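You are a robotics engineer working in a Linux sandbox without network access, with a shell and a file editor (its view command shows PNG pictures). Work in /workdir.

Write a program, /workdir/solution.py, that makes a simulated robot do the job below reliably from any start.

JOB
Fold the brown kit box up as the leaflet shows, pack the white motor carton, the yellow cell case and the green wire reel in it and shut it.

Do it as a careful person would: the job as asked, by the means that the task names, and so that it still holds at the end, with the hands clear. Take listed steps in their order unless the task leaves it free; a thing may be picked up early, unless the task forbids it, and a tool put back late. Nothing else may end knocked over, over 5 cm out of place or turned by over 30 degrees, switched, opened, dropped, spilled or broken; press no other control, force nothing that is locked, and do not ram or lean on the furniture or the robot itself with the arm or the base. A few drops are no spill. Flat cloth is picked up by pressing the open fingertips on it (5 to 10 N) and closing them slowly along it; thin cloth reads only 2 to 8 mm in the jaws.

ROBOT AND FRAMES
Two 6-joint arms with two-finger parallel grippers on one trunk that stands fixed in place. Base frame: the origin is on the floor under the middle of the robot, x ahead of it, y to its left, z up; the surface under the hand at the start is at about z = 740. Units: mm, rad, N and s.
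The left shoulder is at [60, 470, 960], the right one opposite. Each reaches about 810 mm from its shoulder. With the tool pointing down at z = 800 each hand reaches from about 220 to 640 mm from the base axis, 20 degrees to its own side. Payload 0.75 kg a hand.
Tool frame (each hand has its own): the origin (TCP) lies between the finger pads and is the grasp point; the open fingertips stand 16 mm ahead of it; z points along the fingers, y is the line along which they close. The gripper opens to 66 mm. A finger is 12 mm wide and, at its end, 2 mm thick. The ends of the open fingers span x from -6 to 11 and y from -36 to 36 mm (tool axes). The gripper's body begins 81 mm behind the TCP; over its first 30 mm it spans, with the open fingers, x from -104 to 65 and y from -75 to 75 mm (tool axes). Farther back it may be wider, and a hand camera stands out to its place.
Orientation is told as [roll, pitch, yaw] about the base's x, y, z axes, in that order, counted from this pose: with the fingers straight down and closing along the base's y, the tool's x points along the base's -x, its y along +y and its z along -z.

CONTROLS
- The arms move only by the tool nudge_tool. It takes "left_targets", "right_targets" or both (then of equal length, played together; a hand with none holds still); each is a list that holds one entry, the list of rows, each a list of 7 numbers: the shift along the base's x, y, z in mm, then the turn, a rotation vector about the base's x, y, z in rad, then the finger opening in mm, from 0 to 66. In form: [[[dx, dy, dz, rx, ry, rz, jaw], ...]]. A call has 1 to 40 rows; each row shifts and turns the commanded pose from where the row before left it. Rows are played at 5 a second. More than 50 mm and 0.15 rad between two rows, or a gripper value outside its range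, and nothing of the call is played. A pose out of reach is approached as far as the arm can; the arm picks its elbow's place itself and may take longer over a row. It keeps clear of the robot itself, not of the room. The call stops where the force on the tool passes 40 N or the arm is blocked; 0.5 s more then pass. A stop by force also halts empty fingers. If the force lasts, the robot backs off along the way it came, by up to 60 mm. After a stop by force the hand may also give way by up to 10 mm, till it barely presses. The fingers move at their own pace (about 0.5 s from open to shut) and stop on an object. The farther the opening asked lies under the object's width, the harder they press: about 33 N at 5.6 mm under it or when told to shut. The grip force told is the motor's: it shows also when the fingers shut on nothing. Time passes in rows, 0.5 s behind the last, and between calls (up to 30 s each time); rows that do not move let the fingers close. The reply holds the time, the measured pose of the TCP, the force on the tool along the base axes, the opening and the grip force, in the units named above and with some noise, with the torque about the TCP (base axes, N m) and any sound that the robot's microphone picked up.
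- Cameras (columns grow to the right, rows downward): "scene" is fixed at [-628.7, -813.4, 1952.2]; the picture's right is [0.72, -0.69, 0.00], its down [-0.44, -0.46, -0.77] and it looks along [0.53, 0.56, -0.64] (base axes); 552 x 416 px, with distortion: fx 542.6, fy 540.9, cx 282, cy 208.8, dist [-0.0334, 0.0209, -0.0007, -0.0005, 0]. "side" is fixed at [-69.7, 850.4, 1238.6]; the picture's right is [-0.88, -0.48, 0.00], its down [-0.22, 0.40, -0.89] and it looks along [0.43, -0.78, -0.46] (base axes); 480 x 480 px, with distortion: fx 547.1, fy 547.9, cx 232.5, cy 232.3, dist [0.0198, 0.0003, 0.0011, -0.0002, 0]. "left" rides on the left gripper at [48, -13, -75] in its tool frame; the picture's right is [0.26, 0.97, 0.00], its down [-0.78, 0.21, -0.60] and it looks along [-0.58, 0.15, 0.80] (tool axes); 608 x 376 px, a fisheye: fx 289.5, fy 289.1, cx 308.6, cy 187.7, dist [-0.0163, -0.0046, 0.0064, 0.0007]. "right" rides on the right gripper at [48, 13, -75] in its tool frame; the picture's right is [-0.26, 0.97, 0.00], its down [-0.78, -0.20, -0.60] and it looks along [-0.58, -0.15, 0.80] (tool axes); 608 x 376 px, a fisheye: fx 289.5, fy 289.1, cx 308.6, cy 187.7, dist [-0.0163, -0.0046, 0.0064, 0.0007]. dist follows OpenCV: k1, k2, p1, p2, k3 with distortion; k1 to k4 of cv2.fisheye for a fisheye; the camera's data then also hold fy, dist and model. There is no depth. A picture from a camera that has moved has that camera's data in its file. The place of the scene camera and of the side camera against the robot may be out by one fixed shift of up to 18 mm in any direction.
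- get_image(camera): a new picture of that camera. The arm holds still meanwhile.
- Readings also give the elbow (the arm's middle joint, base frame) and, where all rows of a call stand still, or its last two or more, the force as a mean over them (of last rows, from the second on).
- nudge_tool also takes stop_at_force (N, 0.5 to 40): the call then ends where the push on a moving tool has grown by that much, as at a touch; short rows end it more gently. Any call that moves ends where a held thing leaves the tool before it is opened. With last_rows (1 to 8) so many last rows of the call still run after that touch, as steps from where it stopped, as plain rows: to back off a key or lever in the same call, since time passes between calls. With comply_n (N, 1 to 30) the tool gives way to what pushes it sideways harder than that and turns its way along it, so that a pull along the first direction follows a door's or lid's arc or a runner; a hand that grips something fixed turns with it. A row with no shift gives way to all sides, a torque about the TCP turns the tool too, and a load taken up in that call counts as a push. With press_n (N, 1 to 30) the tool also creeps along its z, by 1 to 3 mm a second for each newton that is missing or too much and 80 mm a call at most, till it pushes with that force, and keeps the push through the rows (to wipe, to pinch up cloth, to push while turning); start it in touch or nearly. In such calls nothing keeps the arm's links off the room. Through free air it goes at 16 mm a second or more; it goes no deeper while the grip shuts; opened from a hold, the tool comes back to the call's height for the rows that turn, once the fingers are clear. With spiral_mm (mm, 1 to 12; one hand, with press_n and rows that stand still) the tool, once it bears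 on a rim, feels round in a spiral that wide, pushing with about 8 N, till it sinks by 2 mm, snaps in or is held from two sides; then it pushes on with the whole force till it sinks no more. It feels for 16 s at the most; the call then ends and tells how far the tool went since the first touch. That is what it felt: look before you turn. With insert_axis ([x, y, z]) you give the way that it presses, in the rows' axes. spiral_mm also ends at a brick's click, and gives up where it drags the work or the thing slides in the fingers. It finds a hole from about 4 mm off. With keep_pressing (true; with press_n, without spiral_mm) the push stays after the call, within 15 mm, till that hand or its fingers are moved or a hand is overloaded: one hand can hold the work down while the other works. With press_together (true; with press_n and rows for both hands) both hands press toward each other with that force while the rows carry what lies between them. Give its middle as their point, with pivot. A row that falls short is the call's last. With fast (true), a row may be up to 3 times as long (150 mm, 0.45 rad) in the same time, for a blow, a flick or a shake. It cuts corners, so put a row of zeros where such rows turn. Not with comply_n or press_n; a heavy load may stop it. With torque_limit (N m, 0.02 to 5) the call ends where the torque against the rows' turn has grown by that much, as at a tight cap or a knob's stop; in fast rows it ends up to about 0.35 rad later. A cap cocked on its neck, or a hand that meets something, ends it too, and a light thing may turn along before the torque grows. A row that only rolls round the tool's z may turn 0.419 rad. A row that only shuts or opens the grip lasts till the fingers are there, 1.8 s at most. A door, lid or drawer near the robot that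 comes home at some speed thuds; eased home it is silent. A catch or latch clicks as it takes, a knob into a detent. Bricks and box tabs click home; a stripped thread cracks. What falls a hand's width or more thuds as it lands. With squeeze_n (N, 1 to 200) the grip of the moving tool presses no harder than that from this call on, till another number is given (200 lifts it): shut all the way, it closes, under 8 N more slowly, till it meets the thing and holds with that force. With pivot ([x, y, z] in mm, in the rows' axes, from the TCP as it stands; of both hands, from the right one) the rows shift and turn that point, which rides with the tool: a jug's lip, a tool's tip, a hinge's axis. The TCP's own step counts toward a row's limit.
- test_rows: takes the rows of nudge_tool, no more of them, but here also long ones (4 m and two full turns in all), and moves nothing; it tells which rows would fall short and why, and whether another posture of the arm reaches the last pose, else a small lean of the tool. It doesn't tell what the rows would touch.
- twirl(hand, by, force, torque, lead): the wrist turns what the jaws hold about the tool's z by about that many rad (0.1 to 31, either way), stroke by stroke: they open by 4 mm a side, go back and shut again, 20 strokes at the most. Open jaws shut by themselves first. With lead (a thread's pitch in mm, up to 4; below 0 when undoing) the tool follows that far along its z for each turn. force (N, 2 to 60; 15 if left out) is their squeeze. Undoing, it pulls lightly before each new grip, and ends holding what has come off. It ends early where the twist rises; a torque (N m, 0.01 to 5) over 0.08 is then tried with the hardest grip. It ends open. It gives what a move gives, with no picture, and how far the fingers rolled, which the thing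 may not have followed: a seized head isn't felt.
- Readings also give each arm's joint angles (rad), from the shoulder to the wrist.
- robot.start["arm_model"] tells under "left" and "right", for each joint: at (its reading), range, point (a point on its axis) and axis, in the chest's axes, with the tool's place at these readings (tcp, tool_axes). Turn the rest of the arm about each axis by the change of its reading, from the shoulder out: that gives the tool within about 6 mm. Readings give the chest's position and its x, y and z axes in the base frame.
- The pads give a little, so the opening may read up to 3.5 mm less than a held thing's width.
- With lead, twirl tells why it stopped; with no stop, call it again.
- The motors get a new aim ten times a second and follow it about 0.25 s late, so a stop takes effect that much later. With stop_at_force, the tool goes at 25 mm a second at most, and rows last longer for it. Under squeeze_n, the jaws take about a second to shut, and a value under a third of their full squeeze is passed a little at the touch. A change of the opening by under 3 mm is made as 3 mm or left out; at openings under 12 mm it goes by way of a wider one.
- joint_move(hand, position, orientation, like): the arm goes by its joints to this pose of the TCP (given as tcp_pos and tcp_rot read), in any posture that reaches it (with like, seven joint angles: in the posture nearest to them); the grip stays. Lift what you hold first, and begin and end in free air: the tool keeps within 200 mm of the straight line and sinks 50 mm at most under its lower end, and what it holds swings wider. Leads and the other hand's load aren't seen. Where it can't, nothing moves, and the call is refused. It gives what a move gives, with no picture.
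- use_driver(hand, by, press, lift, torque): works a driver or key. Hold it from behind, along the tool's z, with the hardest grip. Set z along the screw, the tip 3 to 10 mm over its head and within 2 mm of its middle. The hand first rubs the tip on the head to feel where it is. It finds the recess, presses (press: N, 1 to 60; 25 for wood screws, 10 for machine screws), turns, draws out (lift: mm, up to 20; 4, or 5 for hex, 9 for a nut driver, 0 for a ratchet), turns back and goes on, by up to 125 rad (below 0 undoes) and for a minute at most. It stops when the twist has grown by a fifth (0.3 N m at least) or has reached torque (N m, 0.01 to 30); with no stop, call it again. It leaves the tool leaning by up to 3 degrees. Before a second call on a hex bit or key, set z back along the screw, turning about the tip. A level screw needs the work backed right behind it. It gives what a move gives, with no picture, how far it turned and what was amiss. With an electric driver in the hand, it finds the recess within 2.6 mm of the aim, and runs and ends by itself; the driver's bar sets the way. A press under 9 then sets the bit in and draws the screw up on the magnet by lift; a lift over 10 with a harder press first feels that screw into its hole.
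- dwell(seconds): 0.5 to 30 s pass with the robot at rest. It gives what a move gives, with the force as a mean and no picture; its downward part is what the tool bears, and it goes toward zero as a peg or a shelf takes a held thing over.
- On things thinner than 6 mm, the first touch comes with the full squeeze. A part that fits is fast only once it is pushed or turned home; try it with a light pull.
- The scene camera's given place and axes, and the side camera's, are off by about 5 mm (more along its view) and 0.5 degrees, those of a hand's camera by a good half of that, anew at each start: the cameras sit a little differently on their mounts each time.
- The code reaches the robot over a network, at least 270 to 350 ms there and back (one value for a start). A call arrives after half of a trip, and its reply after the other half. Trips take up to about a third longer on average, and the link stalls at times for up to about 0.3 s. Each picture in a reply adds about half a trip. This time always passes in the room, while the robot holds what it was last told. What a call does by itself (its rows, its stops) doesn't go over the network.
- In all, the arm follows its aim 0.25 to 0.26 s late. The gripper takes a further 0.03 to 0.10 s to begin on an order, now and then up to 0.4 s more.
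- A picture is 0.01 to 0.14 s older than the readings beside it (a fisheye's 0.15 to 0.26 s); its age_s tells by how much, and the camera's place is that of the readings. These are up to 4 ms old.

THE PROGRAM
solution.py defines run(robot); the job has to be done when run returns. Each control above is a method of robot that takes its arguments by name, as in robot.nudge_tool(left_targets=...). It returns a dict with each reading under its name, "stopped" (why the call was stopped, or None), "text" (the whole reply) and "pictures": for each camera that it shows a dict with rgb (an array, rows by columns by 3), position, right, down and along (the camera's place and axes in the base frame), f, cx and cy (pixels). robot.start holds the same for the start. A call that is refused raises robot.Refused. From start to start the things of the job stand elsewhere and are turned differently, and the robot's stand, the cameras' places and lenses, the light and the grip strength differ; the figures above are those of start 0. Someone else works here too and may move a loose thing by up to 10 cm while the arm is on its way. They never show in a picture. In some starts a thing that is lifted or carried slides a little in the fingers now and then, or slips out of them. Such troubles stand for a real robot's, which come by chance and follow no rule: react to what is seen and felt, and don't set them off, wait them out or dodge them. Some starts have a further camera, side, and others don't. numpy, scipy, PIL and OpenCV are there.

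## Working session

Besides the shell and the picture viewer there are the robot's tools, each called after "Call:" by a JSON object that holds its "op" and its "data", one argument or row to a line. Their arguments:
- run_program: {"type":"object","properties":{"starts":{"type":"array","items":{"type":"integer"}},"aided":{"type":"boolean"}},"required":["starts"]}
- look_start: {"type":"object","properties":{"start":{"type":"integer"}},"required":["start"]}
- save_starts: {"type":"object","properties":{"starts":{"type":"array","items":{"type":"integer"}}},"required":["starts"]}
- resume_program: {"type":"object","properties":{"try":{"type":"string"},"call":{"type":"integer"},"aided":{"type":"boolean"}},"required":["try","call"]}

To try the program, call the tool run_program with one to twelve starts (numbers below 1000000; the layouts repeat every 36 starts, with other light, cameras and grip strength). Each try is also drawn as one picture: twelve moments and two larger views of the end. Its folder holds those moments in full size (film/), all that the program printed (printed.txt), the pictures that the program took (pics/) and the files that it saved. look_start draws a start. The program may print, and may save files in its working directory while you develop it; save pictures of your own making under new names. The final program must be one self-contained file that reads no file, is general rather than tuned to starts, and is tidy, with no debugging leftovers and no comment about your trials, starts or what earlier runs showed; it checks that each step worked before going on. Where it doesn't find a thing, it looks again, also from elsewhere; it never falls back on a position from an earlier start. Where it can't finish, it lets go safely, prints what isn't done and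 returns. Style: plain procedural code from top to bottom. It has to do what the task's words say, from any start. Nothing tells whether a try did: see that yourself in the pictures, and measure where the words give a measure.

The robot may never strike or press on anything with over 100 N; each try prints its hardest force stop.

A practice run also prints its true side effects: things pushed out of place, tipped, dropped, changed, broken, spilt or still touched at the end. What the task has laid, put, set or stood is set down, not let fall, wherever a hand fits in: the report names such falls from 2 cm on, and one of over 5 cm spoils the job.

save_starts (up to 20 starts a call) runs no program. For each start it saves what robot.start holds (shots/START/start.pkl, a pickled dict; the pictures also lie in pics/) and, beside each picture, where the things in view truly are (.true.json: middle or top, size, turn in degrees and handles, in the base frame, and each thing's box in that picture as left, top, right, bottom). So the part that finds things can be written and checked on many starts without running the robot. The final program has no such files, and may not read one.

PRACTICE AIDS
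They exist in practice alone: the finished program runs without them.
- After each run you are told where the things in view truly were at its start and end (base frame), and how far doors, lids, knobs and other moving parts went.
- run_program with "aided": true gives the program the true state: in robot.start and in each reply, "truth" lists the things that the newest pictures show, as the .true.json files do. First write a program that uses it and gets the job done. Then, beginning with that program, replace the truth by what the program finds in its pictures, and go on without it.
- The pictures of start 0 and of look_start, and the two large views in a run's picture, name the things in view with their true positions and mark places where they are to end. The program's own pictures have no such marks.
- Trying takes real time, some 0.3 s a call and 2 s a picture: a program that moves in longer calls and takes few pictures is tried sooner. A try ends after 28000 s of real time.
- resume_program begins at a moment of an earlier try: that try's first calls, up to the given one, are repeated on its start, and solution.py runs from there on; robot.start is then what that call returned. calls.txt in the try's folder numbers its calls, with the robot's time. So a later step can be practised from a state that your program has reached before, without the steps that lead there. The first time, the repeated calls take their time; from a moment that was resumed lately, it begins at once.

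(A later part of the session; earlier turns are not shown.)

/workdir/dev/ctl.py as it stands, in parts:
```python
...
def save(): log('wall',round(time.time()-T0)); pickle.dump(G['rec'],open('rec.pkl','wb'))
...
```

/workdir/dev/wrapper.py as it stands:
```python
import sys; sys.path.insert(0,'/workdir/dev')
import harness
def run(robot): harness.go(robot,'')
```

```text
truly, parts that move: brown kit box right back ear turns from 90 (shut) to 0 (open) degrees: 0 at the start, -76.1 to 154.4 on the way, 89.7 at the end; brown kit box back wall turns from 90 (shut) to 0 (open) degrees: -0 at the start, -2.2 to 90.5 on the way, 90.2 at the end; brown kit box right side turns from 90 (shut) to 0 (open) degrees: 0 at the start, 0 to 160.2 on the way, 91.1 at the end; brown kit box right lid wing turns from 90 (shut) to 0 (open) degrees: 0 at the start, 0 to 128.4 on the way, 88 at the end; brown kit box lid turns from 90 (shut) to 0 (open) degrees: 0 at the start, -1.1 to 91.9 on the way, 91.8 at the end; brown kit box left back ear turns from 90 (shut) to 0 (open) degrees: 0 at the start, -75.5 to 156.7 on the way, 89.7 at the end; brown kit box right front ear turns from 90 (shut) to 0 (open) degrees: -0 at the start, -76.2 to 154.5 on the way, 89.6 at the end; brown kit box inner wall turns from 90 (shut) to 0 (open) degrees: 0 at the start, 0 to 140.8 on the way, 89.4 at the end
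folding the side+ panel: stopped in row 18 (left hand): the force on the tool passed its limit at 40 N (the readings are from after the stop); the commanded pose is now the measured one
folding the side+ panel: stopped in row 21 (left hand): the force on the tool passed its limit at 40 N (the readings are from after the stop); the commanded pose is now the measured one
folding the side+ panel: the side+ panel slipped from the fingers
folding the side+ panel: the side+ panel slipped from the fingers
The box is folded, packed and shut.

start 158: the program ran to its end; ended at 1228 s after 645 calls; force stops 0; side effects: none; picture: runs/185_start158/film.png
truly, at the start (base frame, mm): brown kit box middle [398.0, -18.0, 741.0], turned 173.0 degrees; white motor carton middle [512.0, 276.0, 755.0], turned -154.0 degrees; brown kit box inside top [398.0, -20.0, 743.0], turned 173.0 degrees; yellow cell case middle [334.0, -409.0, 751.0], turned -22.0 degrees; green wire reel middle [361.0, 366.0, 754.0], turned 20.0 degrees; brown kit box back wall middle [385.0, -133.0, 741.0], turned to -0.0 degrees (shut 90.0, open 0.0); brown kit box right back ear middle [274.0, -120.0, 741.0], turned to 0.0 degrees (shut 90.0, open 0.0); brown kit box right lid wing middle [271.0, -235.0, 741.0], turned to 0.0 degrees (shut 90.0, open 0.0); brown kit box lid middle [372.0, -244.0, 741.0], turned to 0.0 degrees (shut 90.0, open 0.0); brown kit box right side middle [288.0, -5.0, 741.0], turned to 0.0 degrees (shut 90.0, open 0.0); brown kit box left back ear middle [495.0, -146.0, 741.0], turned to 0.0 degrees (shut 90.0, open 0.0); brown kit box left lid wing middle [472.0, -259.0, 741.0], turned to 0.0 degrees (shut 90.0, open 0.0); brown kit box inner wall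 middle [418.0, 153.0, 741.0], turned to 0.0 degrees (shut 90.0, open 0.0); brown kit box wall top middle [415.0, 125.0, 741.0], turned to -0.0 degrees (shut 90.0, open 0.0); brown kit box lid flap middle [360.0, -349.0, 741.0], turned to 0.0 degrees (shut 90.0, open 0.0); brown kit box front wall middle [411.0, 98.0, 741.0], turned to -0.0 degrees (shut 90.0, open 0.0)
truly, at the end (base frame, mm): brown kit box middle [469.0, 15.0, 741.0], turned 91.0 degrees; white motor carton middle [486.0, 48.0, 758.0], turned 1.0 degrees; brown kit box inside top [467.0, 15.0, 743.0], turned 91.0 degrees; yellow cell case middle [488.0, -19.0, 754.0], turned -180.0 degrees; green wire reel middle [415.0, 13.0, 757.0], turned 36.0 degrees; brown kit box right lid wing middle [465.0, 98.0, 768.0], turned to 88.1 degrees (shut 90.0, open 0.0); brown kit box right side middle [468.0, 101.0, 766.0], turned to 91.2 degrees (shut 90.0, open 0.0); brown kit box left lid wing middle [467.0, -67.0, 768.0], turned to 88.1 degrees (shut 90.0, open 0.0); brown kit box left side middle [470.0, -71.0, 766.0], turned to 91.3 degrees (shut 90.0, open 0.0); brown kit box right back ear middle [380.0, 72.0, 765.0], turned to 89.6 degrees (shut 90.0, open 0.0); brown kit box left back ear middle [381.0, -44.0, 765.0], turned to 89.6 degrees (shut 90.0, open 0.0); brown kit box right front ear middle [556.0, 73.0, 765.0], turned to 89.6 degrees (shut 90.0, open 0.0); brown kit box lid middle [463.0, 15.0, 788.0], turned to 92.5 degrees (shut 90.0, open 0.0); box leaflet middle [707.0, -140.0, 873.0], turned -93.0 degrees; brown kit box left front ear middle [558.0, -40.0, 765.0], turned to 89.6 degrees (shut 90.0, open 0.0); brown kit box back wall middle [377.0, 14.0, 766.0], turned to 89.4 degrees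 (shut 90.0, open 0.0)
truly, parts that move: brown kit box back wall turns from 90 (shut) to 0 (open) degrees: -0 at the start, -2.2 to 90.5 on the way, 89.4 at the end; brown kit box right back ear turns from 90 (shut) to 0 (open) degrees: 0 at the start, -74.7 to 154.4 on the way, 89.6 at the end; brown kit box right lid wing turns from 90 (shut) to 0 (open) degrees: 0 at the start, 0 to 128.7 on the way, 88.1 at the end; brown kit box lid turns from 90 (shut) to 0 (open) degrees: 0 at the start, -1.1 to 92.5 on the way, 92.5 at the end; brown kit box right side turns from 90 (shut) to 0 (open) degrees: 0 at the start, 0 to 159.8 on the way, 91.2 at the end; brown kit box left back ear turns from 90 (shut) to 0 (open) degrees: 0 at the start, -72.3 to 155.8 on the way, 89.6 at the end; brown kit box left lid wing turns from 90 (shut) to 0 (open) degrees: 0 at the start, 0 to 127.9 on the way, 88.1 at the end; brown kit box inner wall turns from 90 (shut) to 0 (open) degrees: 0 at the start, 0 to 140.2 on the way, 92.6 at the end
The box is folded, packed and shut.

start 159: the program ran to its end; ended at 1187 s after 638 calls; force stops 0; side effects: none; picture: runs/185_start159/film.png
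truly, at the start (base frame, mm): brown kit box middle [447.0, 88.0, 741.0], turned 151.0 degrees; white motor carton middle [394.0, 409.0, 755.0], turned 170.0 degrees; brown kit box inside top [446.0, 86.0, 743.0], turned 151.0 degrees; yellow cell case middle [354.0, -367.0, 751.0], turned -137.0 degrees; green wire reel middle [368.0, 298.0, 754.0], turned -73.0 degrees; brown kit box lid middle [336.0, -111.0, 741.0], turned to 0.0 degrees (shut 90.0, open 0.0); brown kit box back wall middle [390.0, -14.0, 741.0], turned to -0.0 degrees (shut 90.0, open 0.0); brown kit box right lid wing middle [246.0, -64.0, 741.0], turned to 0.0 degrees (shut 90.0, open 0.0); brown kit box left lid wing middle [422.0, -163.0, 741.0], turned to 0.0 degrees (shut 90.0, open 0.0); brown kit box right back ear middle [293.0, 41.0, 741.0], turned to 0.0 degrees (shut 90.0, open 0.0); brown kit box lid flap middle [284.0, -204.0, 741.0], turned to 0.0 degrees (shut 90.0, open 0.0); brown kit box left back ear middle [487.0, -68.0, 741.0], turned to 0.0 degrees (shut 90.0, open 0.0); brown kit box right front ear middle [407.0, 244.0, 741.0], turned to -0.0 degrees (shut 90.0, open 0.0); brown kit box right side middle [349.0, 142.0, 741.0], turned to 0.0 degrees (shut 90.0, open 0.0); brown kit box left side middle [544.0, 33.0, 741.0], turned to 0.0 degrees (shut 90.0, open 0.0); brown kit box front wall middle [503.0, 189.0, 741.0], turned to -0.0 degrees (shut 90.0, open 0.0)
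truly, at the end (base frame, mm): brown kit box middle [466.0, 18.0, 741.0], turned 91.0 degrees; white motor carton middle [482.0, 50.0, 758.0], turned 1.0 degrees; brown kit box inside top [464.0, 17.0, 743.0], turned 91.0 degrees; yellow cell case middle [484.0, -15.0, 754.0], turned 1.0 degrees; green wire reel middle [415.0, 17.0, 757.0], turned -27.0 degrees; brown kit box right side middle [464.0, 104.0, 766.0], turned to 90.4 degrees (shut 90.0, open 0.0); brown kit box right lid wing middle [462.0, 100.0, 768.0], turned to 87.9 degrees (shut 90.0, open 0.0); brown kit box left lid wing middle [465.0, -65.0, 769.0], turned to 88.1 degrees (shut 90.0, open 0.0); brown kit box left side middle [467.0, -68.0, 766.0], turned to 91.3 degrees (shut 90.0, open 0.0); brown kit box right back ear middle [376.0, 75.0, 766.0], turned to 89.6 degrees (shut 90.0, open 0.0); brown kit box left back ear middle [378.0, -43.0, 765.0], turned to 89.6 degrees (shut 90.0, open 0.0); brown kit box right front ear middle [553.0, 76.0, 766.0], turned to 89.6 degrees (shut 90.0, open 0.0); brown kit box lid middle [461.0, 17.0, 788.0], turned to 91.8 degrees (shut 90.0, open 0.0); brown kit box left front ear middle [555.0, -37.0, 765.0], turned to 89.6 degrees (shut 90.0, open 0.0); brown kit box back wall middle [374.0, 16.0, 766.0], turned to 90.0 degrees (shut 90.0, open 0.0); brown kit box wall top middle [554.0, 19.0, 790.0], turned to 91.1 degrees (shut 90.0, open 0.0)
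truly, parts that move: brown kit box lid turns from 90 (shut) to 0 (open) degrees: 0 at the start, -1.1 to 91.9 on the way, 91.8 at the end; brown kit box back wall turns from 90 (shut) to 0 (open) degrees: -0 at the start, -2.2 to 90.5 on the way, 90 at the end; brown kit box right lid wing turns from 90 (shut) to 0 (open) degrees: 0 at the start, 0 to 129.7 on the way, 87.9 at the end; brown kit box left lid wing turns from 90 (shut) to 0 (open) degrees: 0 at the start, 0 to 128.7 on the way, 88.1 at the end; brown kit box right back ear turns from 90 (shut) to 0 (open) degrees: 0 at the start, -75.4 to 154.9 on the way, 89.6 at the end; brown kit box lid flap turns from 90 (shut) to 0 (open) degrees: 0 at the start, 0 to 166.9 on the way, 96.1 at the end; brown kit box left back ear turns from 90 (shut) to 0 (open) degrees: 0 at the start, -73.8 to 154.3 on the way, 89.6 at the end; brown kit box right front ear turns from 90 (shut) to 0 (open) degrees: -0 at the start, -75.5 to 154.2 on the way, 89.6 at the end
The box is folded, packed and shut.

start 160: the program ran to its end; ended at 1509 s after 827 calls; force stops 1, the hardest at 40 N; side effects: none; picture: runs/185_start160/film.png
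truly, at the start (base frame, mm): brown kit box middle [477.0, 26.0, 741.0], turned -178.0 degrees; white motor carton middle [307.0, 267.0, 755.0], turned 98.0 degrees; brown kit box inside top [477.0, 25.0, 743.0], turned -178.0 degrees; yellow cell case middle [329.0, -467.0, 751.0], turned 97.0 degrees; green wire reel middle [425.0, 259.0, 754.0], turned 21.0 degrees; brown kit box right back ear middle [369.0, -92.0, 741.0], turned to 0.0 degrees (shut 90.0, open 0.0); brown kit box right front ear middle [362.0, 141.0, 741.0], turned to -0.0 degrees (shut 90.0, open 0.0); brown kit box wall top middle [473.0, 171.0, 741.0], turned to -0.0 degrees (shut 90.0, open 0.0); brown kit box inner wall middle [472.0, 198.0, 741.0], turned to 0.0 degrees (shut 90.0, open 0.0); brown kit box front wall middle [473.0, 143.0, 741.0], turned to -0.0 degrees (shut 90.0, open 0.0); brown kit box right side middle [366.0, 23.0, 741.0], turned to 0.0 degrees (shut 90.0, open 0.0); brown kit box right lid wing middle [382.0, -207.0, 741.0], turned to 0.0 degrees (shut 90.0, open 0.0); brown kit box back wall middle [480.0, -90.0, 741.0], turned to -0.0 degrees (shut 90.0, open 0.0); brown kit box lid middle [483.0, -201.0, 741.0], turned to 0.0 degrees (shut 90.0, open 0.0); brown kit box left front ear middle [584.0, 147.0, 741.0], turned to -0.0 degrees (shut 90.0, open 0.0); brown kit box left back ear middle [591.0, -86.0, 741.0], turned to 0.0 degrees (shut 90.0, open 0.0)
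truly, at the end (base frame, mm): brown kit box middle [458.0, 21.0, 741.0], turned 91.0 degrees; white motor carton middle [474.0, 52.0, 758.0], turned 1.0 degrees; brown kit box inside top [456.0, 21.0, 743.0], turned 91.0 degrees; yellow cell case middle [473.0, -11.0, 754.0], turned 1.0 degrees; green wire reel middle [402.0, 19.0, 757.0], turned 67.0 degrees; brown kit box right lid wing middle [454.0, 103.0, 769.0], turned to 88.0 degrees (shut 90.0, open 0.0); brown kit box right side middle [456.0, 107.0, 766.0], turned to 90.5 degrees (shut 90.0, open 0.0); brown kit box left lid wing middle [457.0, -62.0, 769.0], turned to 88.1 degrees (shut 90.0, open 0.0); brown kit box left side middle [459.0, -65.0, 766.0], turned to 91.3 degrees (shut 90.0, open 0.0); brown kit box right back ear middle [368.0, 78.0, 766.0], turned to 89.6 degrees (shut 90.0, open 0.0); brown kit box left back ear middle [371.0, -40.0, 765.0], turned to 89.6 degrees (shut 90.0, open 0.0); brown kit box right front ear middle [545.0, 79.0, 766.0], turned to 89.6 degrees (shut 90.0, open 0.0); brown kit box lid middle [453.0, 21.0, 788.0], turned to 91.7 degrees (shut 90.0, open 0.0); brown kit box left front ear middle [547.0, -34.0, 765.0], turned to 89.6 degrees (shut 90.0, open 0.0); brown kit box back wall middle [366.0, 19.0, 766.0], turned to 90.0 degrees (shut 90.0, open 0.0); brown kit box wall top middle [546.0, 22.0, 790.0], turned to 90.6 degrees (shut 90.0, open 0.0)
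truly, parts that move: brown kit box right back ear turns from 90 (shut) to 0 (open) degrees: 0 at the start, -74.6 to 154.6 on the way, 89.6 at the end; brown kit box right front ear turns from 90 (shut) to 0 (open) degrees: -0 at the start, -74.7 to 154.8 on the way, 89.6 at the end; brown kit box wall top turns from 90 (shut) to 0 (open) degrees: -0 at the start, -0.1 to 93.3 on the way, 90.6 at the end; brown kit box inner wall turns from 90 (shut) to 0 (open) degrees: 0 at the start, 0 to 138.7 on the way, 88.6 at the end; brown kit box front wall turns from 90 (shut) to 0 (open) degrees: -0 at the start, -4.8 to 90.7 on the way, 89.4 at the end; brown kit box right side turns from 90 (shut) to 0 (open) degrees: 0 at the start, 0 to 159.8 on the way, 90.5 at the end; brown kit box right lid wing turns from 90 (shut) to 0 (open) degrees: 0 at the start, 0 to 129.3 on the way, 88 at the end; brown kit box back wall turns from 90 (shut) to 0 (open) degrees: -0 at the start, -2.2 to 90.5 on the way, 90 at the end
folding the side+ panel: the side+ panel slipped from the fingers
folding the side- panel: the side- panel slipped from the fingers
folding the side- panel: the side- panel slipped from the fingers
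folding the side- panel: the side- panel slipped from the fingers
folding the side- panel: the side- panel slipped from the fingers
folding the side- panel: the side- panel slipped from the fingers
letting go with the left hand: stopped in row 2 (right hand): the force on the tool passed its limit at 40 N (the readings are from after the stop); the commanded pose is now the measured one
The box is folded, packed and shut.

start 161: the program ran to its end; ended at 1247 s after 659 calls; force stops 0; side effects: none; picture: runs/185_start161/film.png
truly, at the start (base frame, mm): brown kit box middle [399.0, 87.0, 741.0], turned 161.0 degrees; white motor carton middle [550.0, 373.0, 755.0], turned -135.0 degrees; brown kit box inside top [398.0, 85.0, 743.0], turned 161.0 degrees; yellow cell case middle [480.0, -291.0, 751.0], turned -75.0 degrees; green wire reel middle [351.0, 408.0, 754.0], turned 50.0 degrees; brown kit box inner wall middle [454.0, 250.0, 741.0], turned to 0.0 degrees (shut 90.0, open 0.0); brown kit box right back ear middle [256.0, 13.0, 741.0], turned to 0.0 degrees (shut 90.0, open 0.0); brown kit box back wall middle [361.0, -23.0, 741.0], turned to -0.0 degrees (shut 90.0, open 0.0); brown kit box right lid wing middle [229.0, -99.0, 741.0], turned to 0.0 degrees (shut 90.0, open 0.0); brown kit box lid middle [326.0, -128.0, 741.0], turned to 0.0 degrees (shut 90.0, open 0.0); brown kit box wall top middle [445.0, 224.0, 741.0], turned to -0.0 degrees (shut 90.0, open 0.0); brown kit box right front ear middle [331.0, 234.0, 741.0], turned to -0.0 degrees (shut 90.0, open 0.0); brown kit box front wall middle [436.0, 197.0, 741.0], turned to -0.0 degrees (shut 90.0, open 0.0); brown kit box right side middle [294.0, 123.0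, 741.0], turned to 0.0 degrees (shut 90.0, open 0.0); brown kit box left lid wing middle [420.0, -164.0, 741.0], turned to 0.0 degrees (shut 90.0, open 0.0); brown kit box left back ear middle [467.0, -58.0, 741.0], turned to 0.0 degrees (shut 90.0, open 0.0)
truly, at the end (base frame, mm): brown kit box middle [463.0, 15.0, 741.0], turned 90.0 degrees; white motor carton middle [482.0, 49.0, 758.0], turned 1.0 degrees; brown kit box inside top [462.0, 15.0, 743.0], turned 90.0 degrees; yellow cell case middle [482.0, -15.0, 754.0], turned 180.0 degrees; green wire reel middle [412.0, 16.0, 757.0], turned 66.0 degrees; brown kit box right lid wing middle [460.0, 98.0, 769.0], turned to 87.9 degrees (shut 90.0, open 0.0); brown kit box right side middle [463.0, 101.0, 766.0], turned to 90.3 degrees (shut 90.0, open 0.0); brown kit box left lid wing middle [461.0, -68.0, 769.0], turned to 88.1 degrees (shut 90.0, open 0.0); brown kit box left side middle [464.0, -71.0, 766.0], turned to 91.3 degrees (shut 90.0, open 0.0); brown kit box right back ear middle [375.0, 73.0, 766.0], turned to 89.6 degrees (shut 90.0, open 0.0); brown kit box left back ear middle [375.0, -44.0, 765.0], turned to 89.6 degrees (shut 90.0, open 0.0); brown kit box right front ear middle [552.0, 73.0, 766.0], turned to 89.6 degrees (shut 90.0, open 0.0); brown kit box lid middle [458.0, 15.0, 788.0], turned to 92.2 degrees (shut 90.0, open 0.0); brown kit box left front ear middle [552.0, -41.0, 765.0], turned to 89.6 degrees (shut 90.0, open 0.0); brown kit box back wall middle [372.0, 14.0, 766.0], turned to 89.4 degrees (shut 90.0, open 0.0); brown kit box wall top middle [552.0, 16.0, 790.0], turned to 91.2 degrees (shut 90.0, open 0.0)
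truly, parts that move: brown kit box inner wall turns from 90 (shut) to 0 (open) degrees: 0 at the start, 0 to 138.5 on the way, 88 at the end; brown kit box right back ear turns from 90 (shut) to 0 (open) degrees: 0 at the start, -74.6 to 155.3 on the way, 89.6 at the end; brown kit box back wall turns from 90 (shut) to 0 (open) degrees: -0 at the start, -2.3 to 90.5 on the way, 89.4 at the end; brown kit box right lid wing turns from 90 (shut) to 0 (open) degrees: 0 at the start, 0 to 128.8 on the way, 87.9 at the end; brown kit box lid turns from 90 (shut) to 0 (open) degrees: 0 at the start, -1.2 to 92.3 on the way, 92.2 at the end; brown kit box wall top turns from 90 (shut) to 0 (open) degrees: -0 at the start, -0.1 to 94.8 on the way, 91.2 at the end; brown kit box right front ear turns from 90 (shut) to 0 (open) degrees: -0 at the start, -74.6 to 154.5 on the way, 89.6 at the end; brown kit box front wall turns from 90 (shut) to 0 (open) degrees: -0 at the start, -6.5 to 90.7 on the way, 89.4 at the end
packing the cell case: the cell case is not in the fingers
The box is folded, packed and shut.
```

View /workdir/runs/185_start152/film.png

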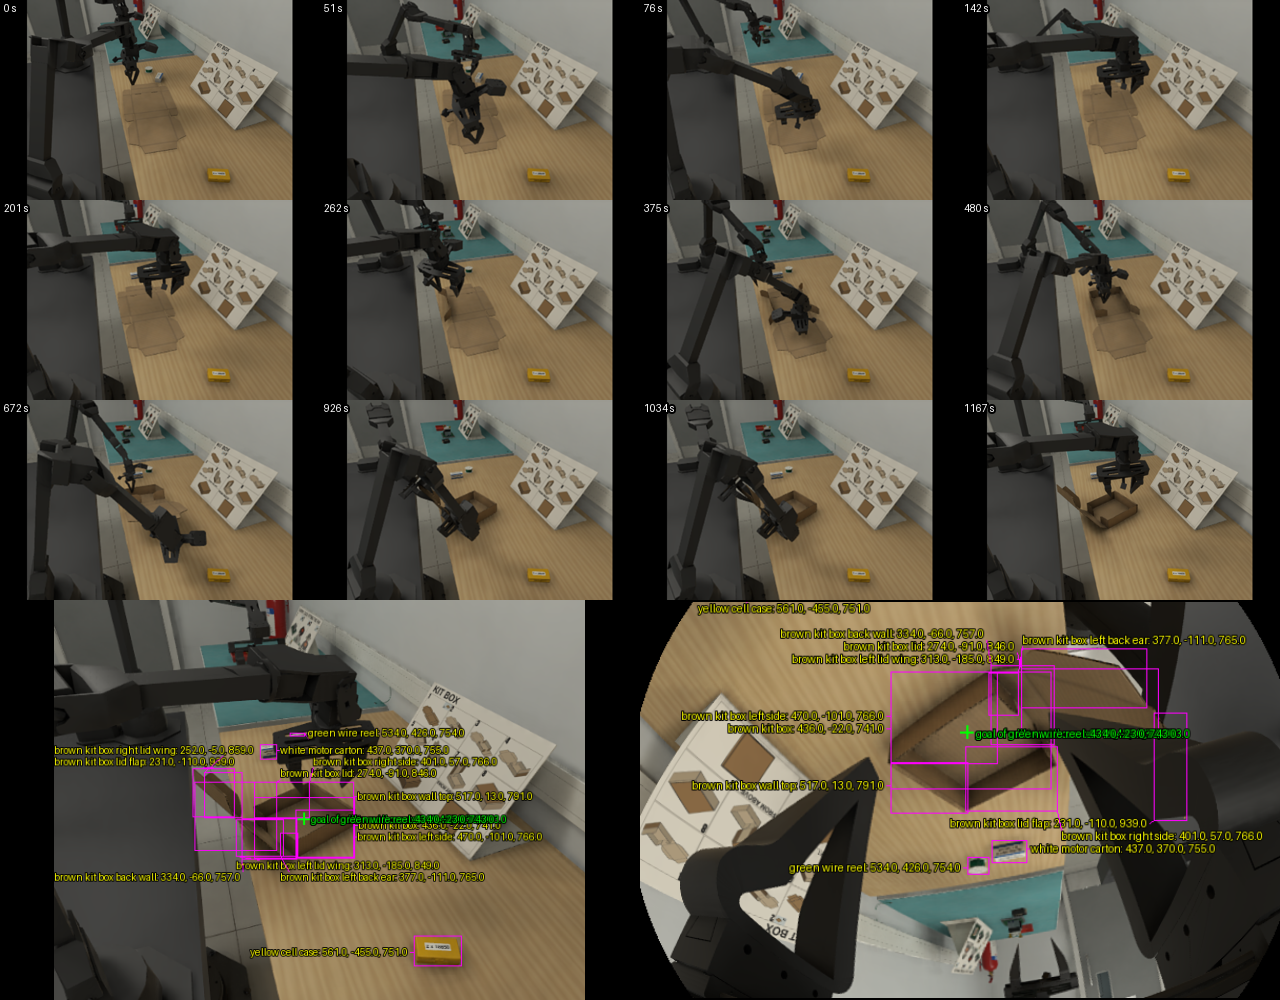

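```bash
cd /workdir; sed -n '/^def on_lid/,/^def slide_tray/p' solution.py; ls runs/185_start152 runs/185_start152/pics | head -30; wc -l runs/185_start152/calls.txt; tail -n 130 runs/185_start152/calls.txt | cut -c1-100 | grep -v test_rows | tail -n 100
```

```text
def on_lid(back, lid, along, outside=0):
    """A point so far along the lid and outside it, with the back wall and the lid at these angles."""
    c, s = heading(back + lid)
    return np.r_[0, [91.5, 1.5] + 49.1 * heading(back) + along * np.array([c, s]) + outside * np.array([s, -c])]


def tipped(point, angle):
    """A point of the tray, with the tray tipped about the foot of its front wall."""
    return turn('x', angle) @ np.add(point, [0, 93, 0]) - [0, 93, 0]


def on_wall(grip, z=22, jaw=0, angle=0):
    """A hand astride a wall of the tray, with the tray tipped by this angle."""
    _, spot, leaning, _ = GRIPS[grip]
    return pose(tipped([*spot, z], angle), turn('x', angle) @ lean(*leaning), jaw)


def take_wall(grip, squeeze):
    hand, _, _, thickness = GRIPS[grip]
    travel({hand: on_wall(grip, 75, 36)})
    keys = (58, 36), (40, 36), (28, 34), (22, 20), *[(22, 0)] * 5
    follow({hand: [on_wall(grip, z, jaw) for z, jaw in keys]}, squeeze_n=squeeze)
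    if not 0.4 * thickness < gap(hand) < thickness + 5:
        raise Trouble('the wall is not between the fingers')


def leave_wall(grip):
    follow({GRIPS[grip][0]: [on_wall(grip, z, 28) for z in (22, 22, 22, 40, 60, 85)]}, squeeze_n=200)


def raise_lid():
    """Tips the tray by its front wall so that a finger gets under the lid, and creases back wall and lid upward."""
    def under(angle, back, lid, clear=0):
        """The finger reaches well under the edge, which draws back as the lid's crease gives."""
        tilt = np.interp(angle + back + lid, [30, 80], [45, 35])
        slope = max(angle + back + lid, 114 - tilt)
        edge = tipped(on_lid(back, lid, 213, 1.5), angle)
        return pose(edge + np.r_[-10, (clear + 2) * heading(slope - 90) - 40 * heading(slope)], lean(-105, tilt, 90), 0)

    take_wall('upright', 22)
    follow({'left': [on_wall('upright', angle=angle) for angle in np.linspace(0, 22, 8)]})
    travel({'right': under(22, -6, -3, 35)}, 900)
    keys = between([(22, -6, -3, 35), (22, -6, -3, 0), (22, 6, 4, 0), (18, 22, 10, 0), (10, 42, 12, 0), (3, 66, 12, 0),
                    (0, 90, 14, 0), (0, 90, 28, 0), (0, 90, 41, 0)], 4)
    follow({'right': [under(*key) for key in keys], 'left': [on_wall('upright', angle=key[0]) for key in keys]})
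    call('dwell', seconds=2)
    BOX.update(back=38, lid=15)
    follow({'right': [under(0, *key) for key in between([(90, 41, 0), (72, 30, 0), (52, 18, 0), (44, 16, 45)], 4)]})
    lift('right')
    leave_wall('upright')


def at_lid(point, axes, jaw, push=(0, 0, 0)):
    """A pose given in the raised lid's frame."""
    raised = turn('x', BOX['back'] + BOX['lid'])
    return pose(on_lid(BOX['back'], BOX['lid'], 0) + raised @ point, raised @ axes, jaw, raised @ push)


def on_wing(name, along, slant, angle, radius, jaw):
    """The jaws round a wing that stands at this angle, the fingertips so far along its crease and so far from it."""
    s = 1 if name[-1] == '+' else -1
    folded = turn('y', -s * angle)
    return at_lid([82 * s, along, 0] + folded @ [s * radius, 0, 0], folded @ lean(-90 - s * slant, 90, -90 * s), jaw)


def pinch_wing(name, along, slant, angle, radius):
    """Closes the right fingers on a wing, coming from beyond its edge, and holds the lid a little higher."""
    travel({'right': on_wing(name, along, slant, angle, 62, 66)}, 1020)
    path = [on_wing(name, along, slant, angle, far, 66) for far in np.linspace(62, radius, 6)]
    BOX['back'] += 5    # pulled the other way, its creases would flatten
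    path += [on_wing(name, along, slant, angle, radius, jaw) for jaw in (60, 50, 35, 18, 0, 0, 0, 0, 0)]
    follow({'right': path}, squeeze_n=200)
    if not 1 < gap('right') < 8:
        raise Trouble(f'the {name} panel is not between the fingers')


def fold_wing(name, grip, peak):
    """Pinches a wing of the raised lid and turns it in, while the other hand bears on the front wall."""
    first = np.clip(BOX[name], 0, 70)
    pin('left', (40, -86), (180, 25, -90), 14, 53)
    pinch_wing(name, *grip, first, 20)
    follow({'right': [on_wing(name, *grip, angle, 20, 0) for angle in np.r_[np.linspace(first, peak, 34)[1:], peak]]})
    call('dwell', seconds=2)
    BOX[name] = 75
    follow({'right': [on_wing(name, *grip, angle, 20, 0) for angle in np.linspace(peak, 75, 14)[1:]]
            + [on_wing(name, *grip, 75, radius, 30) for radius in (20, 20, 30, 42, 56)]})
    for hand in SIDE:
        lift(hand, 70)


def fold_lid_flap(attempt):
    """The right hand holds the lid across its flat wing; the left pushes the flap round and shuts its jaws on both.

    The next attempt pushes farther out if the crease did not yield, else farther in, where the finger can't slip off.
    """
    def pushing(out, front, jaw, force=0):
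        """The front fingertip so far beyond the crease and before the lid.

        While it pushes, it keeps in line with the right hand's fingertips, else the lid would pivot between them.
        """
        tip = [np.interp(out, [-31, -13], [-26, -44]), 173 + out, front - jaw / 2]
        return at_lid(tip, lean(-131, 90, 90), jaw, force * unit(np.array([0, -front, out])))

    def push(keys):
        path = [pushing(*key) for key in between(keys, 3)]
        follow({'left': path, 'right': [(*aim('right'), 0, -step[3]) for step in path]}, squeeze_n=200)

    def ahead(hand):
        return (fingertips(hand) - local(aim(hand)[0])) @ turn('x', BOX['back'] + BOX['lid'])[:, 2]

    lever, grip = LINK['lever'], max(10 - 3 * attempt, 1)
    arc = [(out * lever, front * lever, jaw, force) for out, front, jaw, force in (
        (27, -4, 0, 0), (26, 4, 10, 3), (23, 10, 20, 4), (19, 15, 28, 4), (10, 20, 36, 4), (0, 23, 38, 4))]
    pinch_wing('wing-', 112, 75, 0, -30)
    travel({'left': pushing(54, -16, 0)}, 1020)
    push([(54, -16, 0, 0), (27 * lever, -16, 0, 0), *arc])
    if ahead('left') - ahead('right') > -4:
        LINK['lever'] -= 0.08
        push([arc[-1], (-12, 24, 38, 4), (-24, 26, 38, 3), (-30, 29, 34, 0), (-31, 18, 20, 0),
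              *[(-31, grip - 1, grip, 0)] * 2])
        call('dwell', seconds=2)
        BOX['flap'] = 94
        keys = [(-31, grip - 1, grip), (-31, 24, 30), (-31, 52, 66), (-20, 52, 66), (40, 52, 66)]
    else:
        LINK['lever'] += 0.14
        push([arc[-1], (10, -16, 38, 0)])
        keys = [(10, -16, 38), (54, -16, 38)]
    follow({'left': [pushing(*key) for key in between(keys, 4)]})
    follow({'right': [on_wing('wing-', 112, 75, 0, radius, 56) for radius in (-30, -30, -30, -10, 10, 40, 66)]})
    for hand in SIDE:
        lift(hand, 70)


def slide_tray(goal):
runs/185_start152:
calls.txt
film
film.png
pics
printed.txt
solution.py

runs/185_start152/pics:
000_left.json
000_left.png
000_right.json
000_right.png
000_scene.json
000_scene.png
000_side.json
000_side.png
003_left.json
003_left.png
004_right.json
004_right.png
008_right.json
008_right.png
011_left.json
011_left.png
015_left.json
015_left.png
018_left.json
018_left.png
022_left.json
590 runs/185_start152/calls.txt
461 894.5 s nudge_tool
462 895.0 s get_image
463 895.5 s get_image
465 905.7 s nudge_tool
467 910.9 s nudge_tool
469 915.6 s nudge_tool
471 921.5 s nudge_tool
473 926.3 s nudge_tool
475 928.4 s nudge_tool
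476 931.5 s dwell
478 935.9 s nudge_tool
480 938.9 s nudge_tool
482 941.3 s nudge_tool
484 943.8 s nudge_tool
486 949.5 s nudge_tool
487 949.8 s get_image
488 950.3 s get_image
490 954.0 s nudge_tool
491 954.3 s get_image
492 954.9 s get_image
494 957.7 s nudge_tool
495 958.1 s get_image
496 958.6 s get_image
498 985.0 s nudge_tool
500 989.0 s nudge_tool
502 990.9 s nudge_tool
504 993.5 s nudge_tool
506 997.8 s nudge_tool
507 998.1 s get_image
508 998.7 s get_image
510 1002.3 s nudge_tool
511 1002.6 s get_image
512 1003.2 s get_image
514 1013.2 s nudge_tool
516 1017.8 s nudge_tool
518 1022.8 s nudge_tool
520 1028.8 s nudge_tool
522 1034.1 s nudge_tool
523 1037.0 s dwell
525 1041.3 s nudge_tool
527 1044.4 s nudge_tool
529 1046.9 s nudge_tool
531 1049.3 s nudge_tool
533 1055.1 s nudge_tool
534 1055.4 s get_image
535 1055.9 s get_image
537 1059.5 s nudge_tool
538 1059.9 s get_image
539 1060.5 s get_image
541 1063.3 s nudge_tool
542 1063.6 s get_image
543 1064.2 s get_image
545 1087.9 s nudge_tool
547 1092.0 s nudge_tool
549 1093.8 s nudge_tool
551 1096.4 s nudge_tool
553 1100.7 s nudge_tool
554 1101.1 s get_image
555 1101.6 s get_image
557 1105.2 s nudge_tool
558 1105.5 s get_image
559 1106.1 s get_image
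561 1116.1 s nudge_tool
563 1120.9 s nudge_tool
565 1126.0 s nudge_tool
567 1131.4 s nudge_tool
569 1136.2 s nudge_tool
570 1139.1 s dwell
572 1143.5 s nudge_tool
574 1146.5 s nudge_tool
576 1148.9 s nudge_tool
578 1151.3 s nudge_tool
580 1157.0 s nudge_tool
581 1157.4 s get_image
582 1157.9 s get_image
584 1161.5 s nudge_tool
585 1162.0 s get_image
586 1162.5 s get_image
588 1165.3 s nudge_tool
589 1165.7 s get_image
590 1166.2 s get_image
```

```bash
cd /workdir; cp dev/wrapper.py solution.py; awk '$1>=395 && $1<=465' runs/185_start152/calls.txt | grep -v test_rows | tr '\n' ';'; ls runs/185_start152/film; python - <<'E'
from PIL import Image
import glob
d='/workdir/runs/185_start152/'
fs=sorted(glob.glob(d+'film/*'))
ims=[Image.open(f).convert('RGB') for f in fs if any(k in f for k in ('926','1034'))]
print([i.size for i in ims])
if ims:
    W=Image.new('RGB',(1400,700))
    for k,i in enumerate(ims[:2]): W.paste(i.crop((130,130,380,380)).resize((700,700),Image.LANCZOS),(700*k,0))
    W.save('/tmp/v.png')
E
```

```text
396 748.8 s nudge_tool;398 753.8 s nudge_tool;400 758.2 s nudge_tool;402 766.2 s nudge_tool;403 769.1 s dwell;405 774.1 s nudge_tool;407 776.5 s nudge_tool;409 779.1 s nudge_tool;411 783.3 s nudge_tool;412 783.6 s get_image;413 784.2 s get_image;415 787.9 s nudge_tool;416 788.2 s get_image;417 788.8 s get_image;419 807.4 s nudge_tool;421 812.3 s nudge_tool;423 817.4 s nudge_tool;425 823.2 s nudge_tool;427 825.2 s nudge_tool;429 827.4 s nudge_tool;431 830.3 s nudge_tool;433 833.0 s nudge_tool;435 835.5 s nudge_tool;437 841.3 s nudge_tool;438 841.7 s get_image;439 842.3 s get_image;441 846.0 s nudge_tool;442 846.3 s get_image;443 846.8 s get_image;445 849.6 s nudge_tool;446 850.0 s get_image;447 850.5 s get_image;449 877.9 s nudge_tool;451 881.7 s nudge_tool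;453 883.3 s nudge_tool;455 885.8 s nudge_tool;457 890.1 s nudge_tool;458 890.4 s get_image;459 891.0 s get_image;461 894.5 s nudge_tool;462 895.0 s get_image;463 895.5 s get_image;465 905.7 s nudge_tool;00_0s.png
01_51s.png
02_76s.png
03_142s.png
04_201s.png
05_262s.png
06_375s.png
07_480s.png
08_672s.png
09_926s.png
10_1034s.png
11_1167s.png
[(640, 400), (640, 400)]
```

Call:
{"op": "run_program", "data": {
  "starts": [152],
  "aided": true
}}

```text
start 152: the program ran to its end; ended at 1425 s after 787 calls; force stops 1, the hardest at 40 N; side effects: none; picture: runs/186_start152/film.png
truly, at the start (base frame, mm): brown kit box middle [441.0, 72.0, 741.0], turned 174.0 degrees; white motor carton middle [570.0, 294.0, 755.0], turned 59.0 degrees; brown kit box inside top [441.0, 70.0, 743.0], turned 174.0 degrees; yellow cell case middle [561.0, -455.0, 751.0], turned -21.0 degrees; green wire reel middle [534.0, 426.0, 754.0], turned -53.0 degrees; brown kit box right back ear middle [319.0, -32.0, 741.0], turned to 0.0 degrees (shut 90.0, open 0.0); brown kit box right lid wing middle [317.0, -147.0, 741.0], turned to 0.0 degrees (shut 90.0, open 0.0); brown kit box back wall middle [429.0, -44.0, 741.0], turned to -0.0 degrees (shut 90.0, open 0.0); brown kit box lid middle [418.0, -154.0, 741.0], turned to 0.0 degrees (shut 90.0, open 0.0); brown kit box right side middle [330.0, 83.0, 741.0], turned to 0.0 degrees (shut 90.0, open 0.0); brown kit box right front ear middle [343.0, 200.0, 741.0], turned to -0.0 degrees (shut 90.0, open 0.0); brown kit box lid flap middle [407.0, -260.0, 741.0], turned to 0.0 degrees (shut 90.0, open 0.0); brown kit box left back ear middle [540.0, -55.0, 741.0], turned to 0.0 degrees (shut 90.0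, open 0.0); brown kit box left lid wing middle [518.0, -168.0, 741.0], turned to 0.0 degrees (shut 90.0, open 0.0); brown kit box wall top middle [456.0, 215.0, 741.0], turned to -0.0 degrees (shut 90.0, open 0.0); brown kit box front wall middle [453.0, 188.0, 741.0], turned to -0.0 degrees (shut 90.0, open 0.0)
truly, at the end (base frame, mm): brown kit box middle [464.0, 11.0, 741.0], turned 91.0 degrees; white motor carton middle [483.0, 42.0, 758.0], turned 2.0 degrees; brown kit box inside top [463.0, 11.0, 743.0], turned 91.0 degrees; yellow cell case middle [485.0, -22.0, 754.0], turned 1.0 degrees; green wire reel middle [412.0, 6.0, 757.0], turned -52.0 degrees; brown kit box right lid wing middle [460.0, 93.0, 768.0], turned to 88.1 degrees (shut 90.0, open 0.0); brown kit box right side middle [463.0, 97.0, 766.0], turned to 91.2 degrees (shut 90.0, open 0.0); brown kit box left lid wing middle [464.0, -72.0, 768.0], turned to 88.1 degrees (shut 90.0, open 0.0); brown kit box left side middle [466.0, -75.0, 766.0], turned to 91.2 degrees (shut 90.0, open 0.0); brown kit box right back ear middle [375.0, 67.0, 765.0], turned to 89.6 degrees (shut 90.0, open 0.0); brown kit box left back ear middle [377.0, -50.0, 765.0], turned to 89.6 degrees (shut 90.0, open 0.0); brown kit box right front ear middle [552.0, 69.0, 765.0], turned to 89.6 degrees (shut 90.0, open 0.0); brown kit box lid middle [459.0, 11.0, 788.0], turned to 91.9 degrees (shut 90.0, open 0.0); brown kit box left front ear middle [554.0, -44.0, 765.0], turned to 89.6 degrees (shut 90.0, open 0.0); brown kit box back wall middle [373.0, 9.0, 766.0], turned to 90.1 degrees (shut 90.0, open 0.0); brown kit box wall top middle [553.0, 13.0, 791.0], turned to 89.3 degrees (shut 90.0, open 0.0)
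truly, parts that move: brown kit box right back ear turns from 90 (shut) to 0 (open) degrees: 0 at the start, -73.6 to 154 on the way, 89.6 at the end; brown kit box right lid wing turns from 90 (shut) to 0 (open) degrees: 0 at the start, 0 to 129.2 on the way, 88.1 at the end; brown kit box back wall turns from 90 (shut) to 0 (open) degrees: -0 at the start, -2.2 to 90.5 on the way, 90.1 at the end; brown kit box lid turns from 90 (shut) to 0 (open) degrees: 0 at the start, -1.2 to 91.9 on the way, 91.9 at the end; brown kit box right side turns from 90 (shut) to 0 (open) degrees: 0 at the start, 0 to 159.5 on the way, 91.2 at the end; brown kit box right front ear turns from 90 (shut) to 0 (open) degrees: -0 at the start, -73.7 to 154.4 on the way, 89.6 at the end; brown kit box lid flap turns from 90 (shut) to 0 (open) degrees: 0 at the start, 0 to 163.1 on the way, 95.5 at the end; brown kit box left back ear turns from 90 (shut) to 0 (open) degrees: 0 at the start, -74 to 154 on the way, 89.6 at the end
folding the side- panel: stopped in row 24 (right hand): the force on the tool passed its limit at 40 N (the readings are from after the stop); the commanded pose is now the measured one
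The box is folded, packed and shut.
```

```bash
cd /workdir; cp cand_185.py solution.py; grep -v " go " $(ls -d runs/* | tail -1)/log.txt | sed -n '/fold_wing/,$p' | grep -E "fold_lid_flap|push|LOOK|pinch_wing" | head -50 | cut -c1-260
```

```text
586 LOOK ('back', 'wing+') [423.0 -15.0 116.3] err [-2.1 -0.0 0.1] front=91/89? top=82/90 inner=97/90? back=43/39 lid=10/14 side+=92/91 fear+=90/90 bear+=90/88 wing+=69/73 side-=91/91 fear-=90/90 bear-=88/88
590 pinch_wing:1206 r [-50.6 185.0 135.2] d[1.4 0.9 2.4] r[-0.4 -0.1 0.3] F[0 2 0] g2.0  
594 push:1240 l [-44.3 211.5 190.7] d[-0.3 -1.7 4.2] r[0.1 0.4 0.5] F[-11 6 3] g38.8 | r [-51.4 183.7 137.5] d[0.6 -0.4 4.8] r[-0.5 -0.5 0.1] F[-0 -3 -5] g2.0  
596 push:1240 l [-27.4 202.1 164.2] d[-1.4 5.5 4.0] r[-0.0 0.6 -0.3] F[-5 2 0] g9.9 | r [-52.2 183.0 136.3] d[-0.2 -1.1 3.6] r[-0.2 -0.4 -0.2] F[-1 -2 -0] g2.0 stopped in row 17 (left hand): the held thing left the tool; the commanded pose is now the 
598 push:1240 l [-26.8 201.8 161.5] d[-0.8 5.1 1.2] r[-0.2 0.1 -0.8] F[-3 4 1] g9.9 | r [-50.8 184.6 132.4] d[1.2 0.6 -0.3] r[0.3 -0.4 0.0] F[-0 3 2] g2.0  
601 fold_lid_flap:1262 l [-45.0 218.3 227.5] d[-1.0 -3.4 -0.9] r[-0.2 -0.2 -0.0] F[13 -5 -2] g66.0  
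603 fold_lid_flap:1263 r [-145.5 187.6 128.9] d[2.5 3.5 -3.8] r[0.2 -0.0 -0.0] F[4 6 2] g56.4  
605 fold_lid_flap:1265 l [-44.6 221.4 296.7] d[-0.6 -0.3 -1.6] r[-0.3 -0.0 -0.1] F[14 -6 -4] g66.0  
607 fold_lid_flap:1265 r [-150.5 184.9 198.8] d[-2.5 0.8 -3.9] r[0.4 -0.1 -0.1] F[-0 -0 -6] g56.4  
619 LOOK ('back', 'flap') [431.7 -15.9 115.1] err [-2.2 0.0 0.3] front=91/89? top=82/90 inner=97/90? back=41/38 lid=14/17 flap=95/96 side+=92/91 fear+=90/90 bear+=90/88 wing+=71/73 side-=91/91 fear-=90/90 bear-=88/88
627 pinch_wing:1206 r [-104.3 172.8 122.2] d[-2.3 -0.4 1.9] r[-0.3 -0.1 0.1] F[-0 1 -0] g2.0  
644 LOOK ('back', 'wing-') [432.3 -15.8 115.6] err [-2.0 0.6 0.3] front=91/89? top=82/90 inner=97/90? back=42/42 lid=17/17 flap=95/96 side+=92/91 fear+=90/90 bear+=90/88 wing+=71/73 side-=91/91 fear-=90/90 bear-=88/88 wing-=72/72
660 LOOK ('back',) [458.7 12.6 90.3] err [-1.9 0.7 0.2] front=91/89? top=82/90 inner=97/90? back=42/41 lid=17/17 flap=95/96 side+=92/91 fear+=90/90 bear+=90/88 wing+=69/73 side-=91/91 fear-=90/90 bear-=88/88 wing-=68/72
679 LOOK () [458.9 12.6 90.2] err [-1.8 -0.0 0.3] front=91/89? top=82/90 inner=97/90? back=42/41? lid=17/17 flap=95/96 side+=92/91 fear+=90/90 bear+=90/88 wing+=69/73 side-=91/91 fear-=90/90 bear-=88/88 wing-=68/72
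701 LOOK () [458.9 12.6 90.2] err [-2.2 -0.1 0.4] front=91/89? top=82/89 inner=97/90? back=42/41? lid=17/17 flap=95/96 side+=92/91 fear+=90/90 bear+=90/88 wing+=69/73 side-=91/91 fear-=90/90 bear-=88/88 wing-=68/72
723 LOOK () [458.9 12.6 90.2] err [-2.0 -0.1 0.2] front=91/89? top=82/89 inner=97/90? back=42/41? lid=17/17 flap=95/96 side+=92/91 fear+=90/90 bear+=90/88 wing+=69/73 side-=91/91 fear-=90/90 bear-=88/88 wing-=68/72
748 LOOK ('back',) [464.3 11.1 91.2] err [-1.4 0.7 0.0] front=91/89? top=82/89? inner=97/90? back=90/90 lid=70/69 flap=95/96 side+=92/91 fear+=90/90 bear+=90/90 wing+=90/89 side-=91/91 fear-=90/90 bear-=88/90 wing-=91/90
762 LOOK ('back',) [464.2 10.9 91.3] err [-2.7 0.5 0.2] front=91/89? top=82/89 inner=97/90? back=91/90 lid=90/91 flap=95/96? side+=92/91 fear+=90/90 bear+=90/90 wing+=78/88 side-=91/91 fear-=90/90 bear-=88/90 wing-=89/88
782 LOOK ('back',) [464.2 10.9 91.2] err [-3.8 0.4 0.2] front=91/89? top=82/89 inner=97/90? back=92/90 lid=89/92 flap=95/96? side+=92/91 fear+=90/90 bear+=90/90 wing+=78/88 side-=91/91 fear-=90/90 bear-=88/90 wing-=77/88
```

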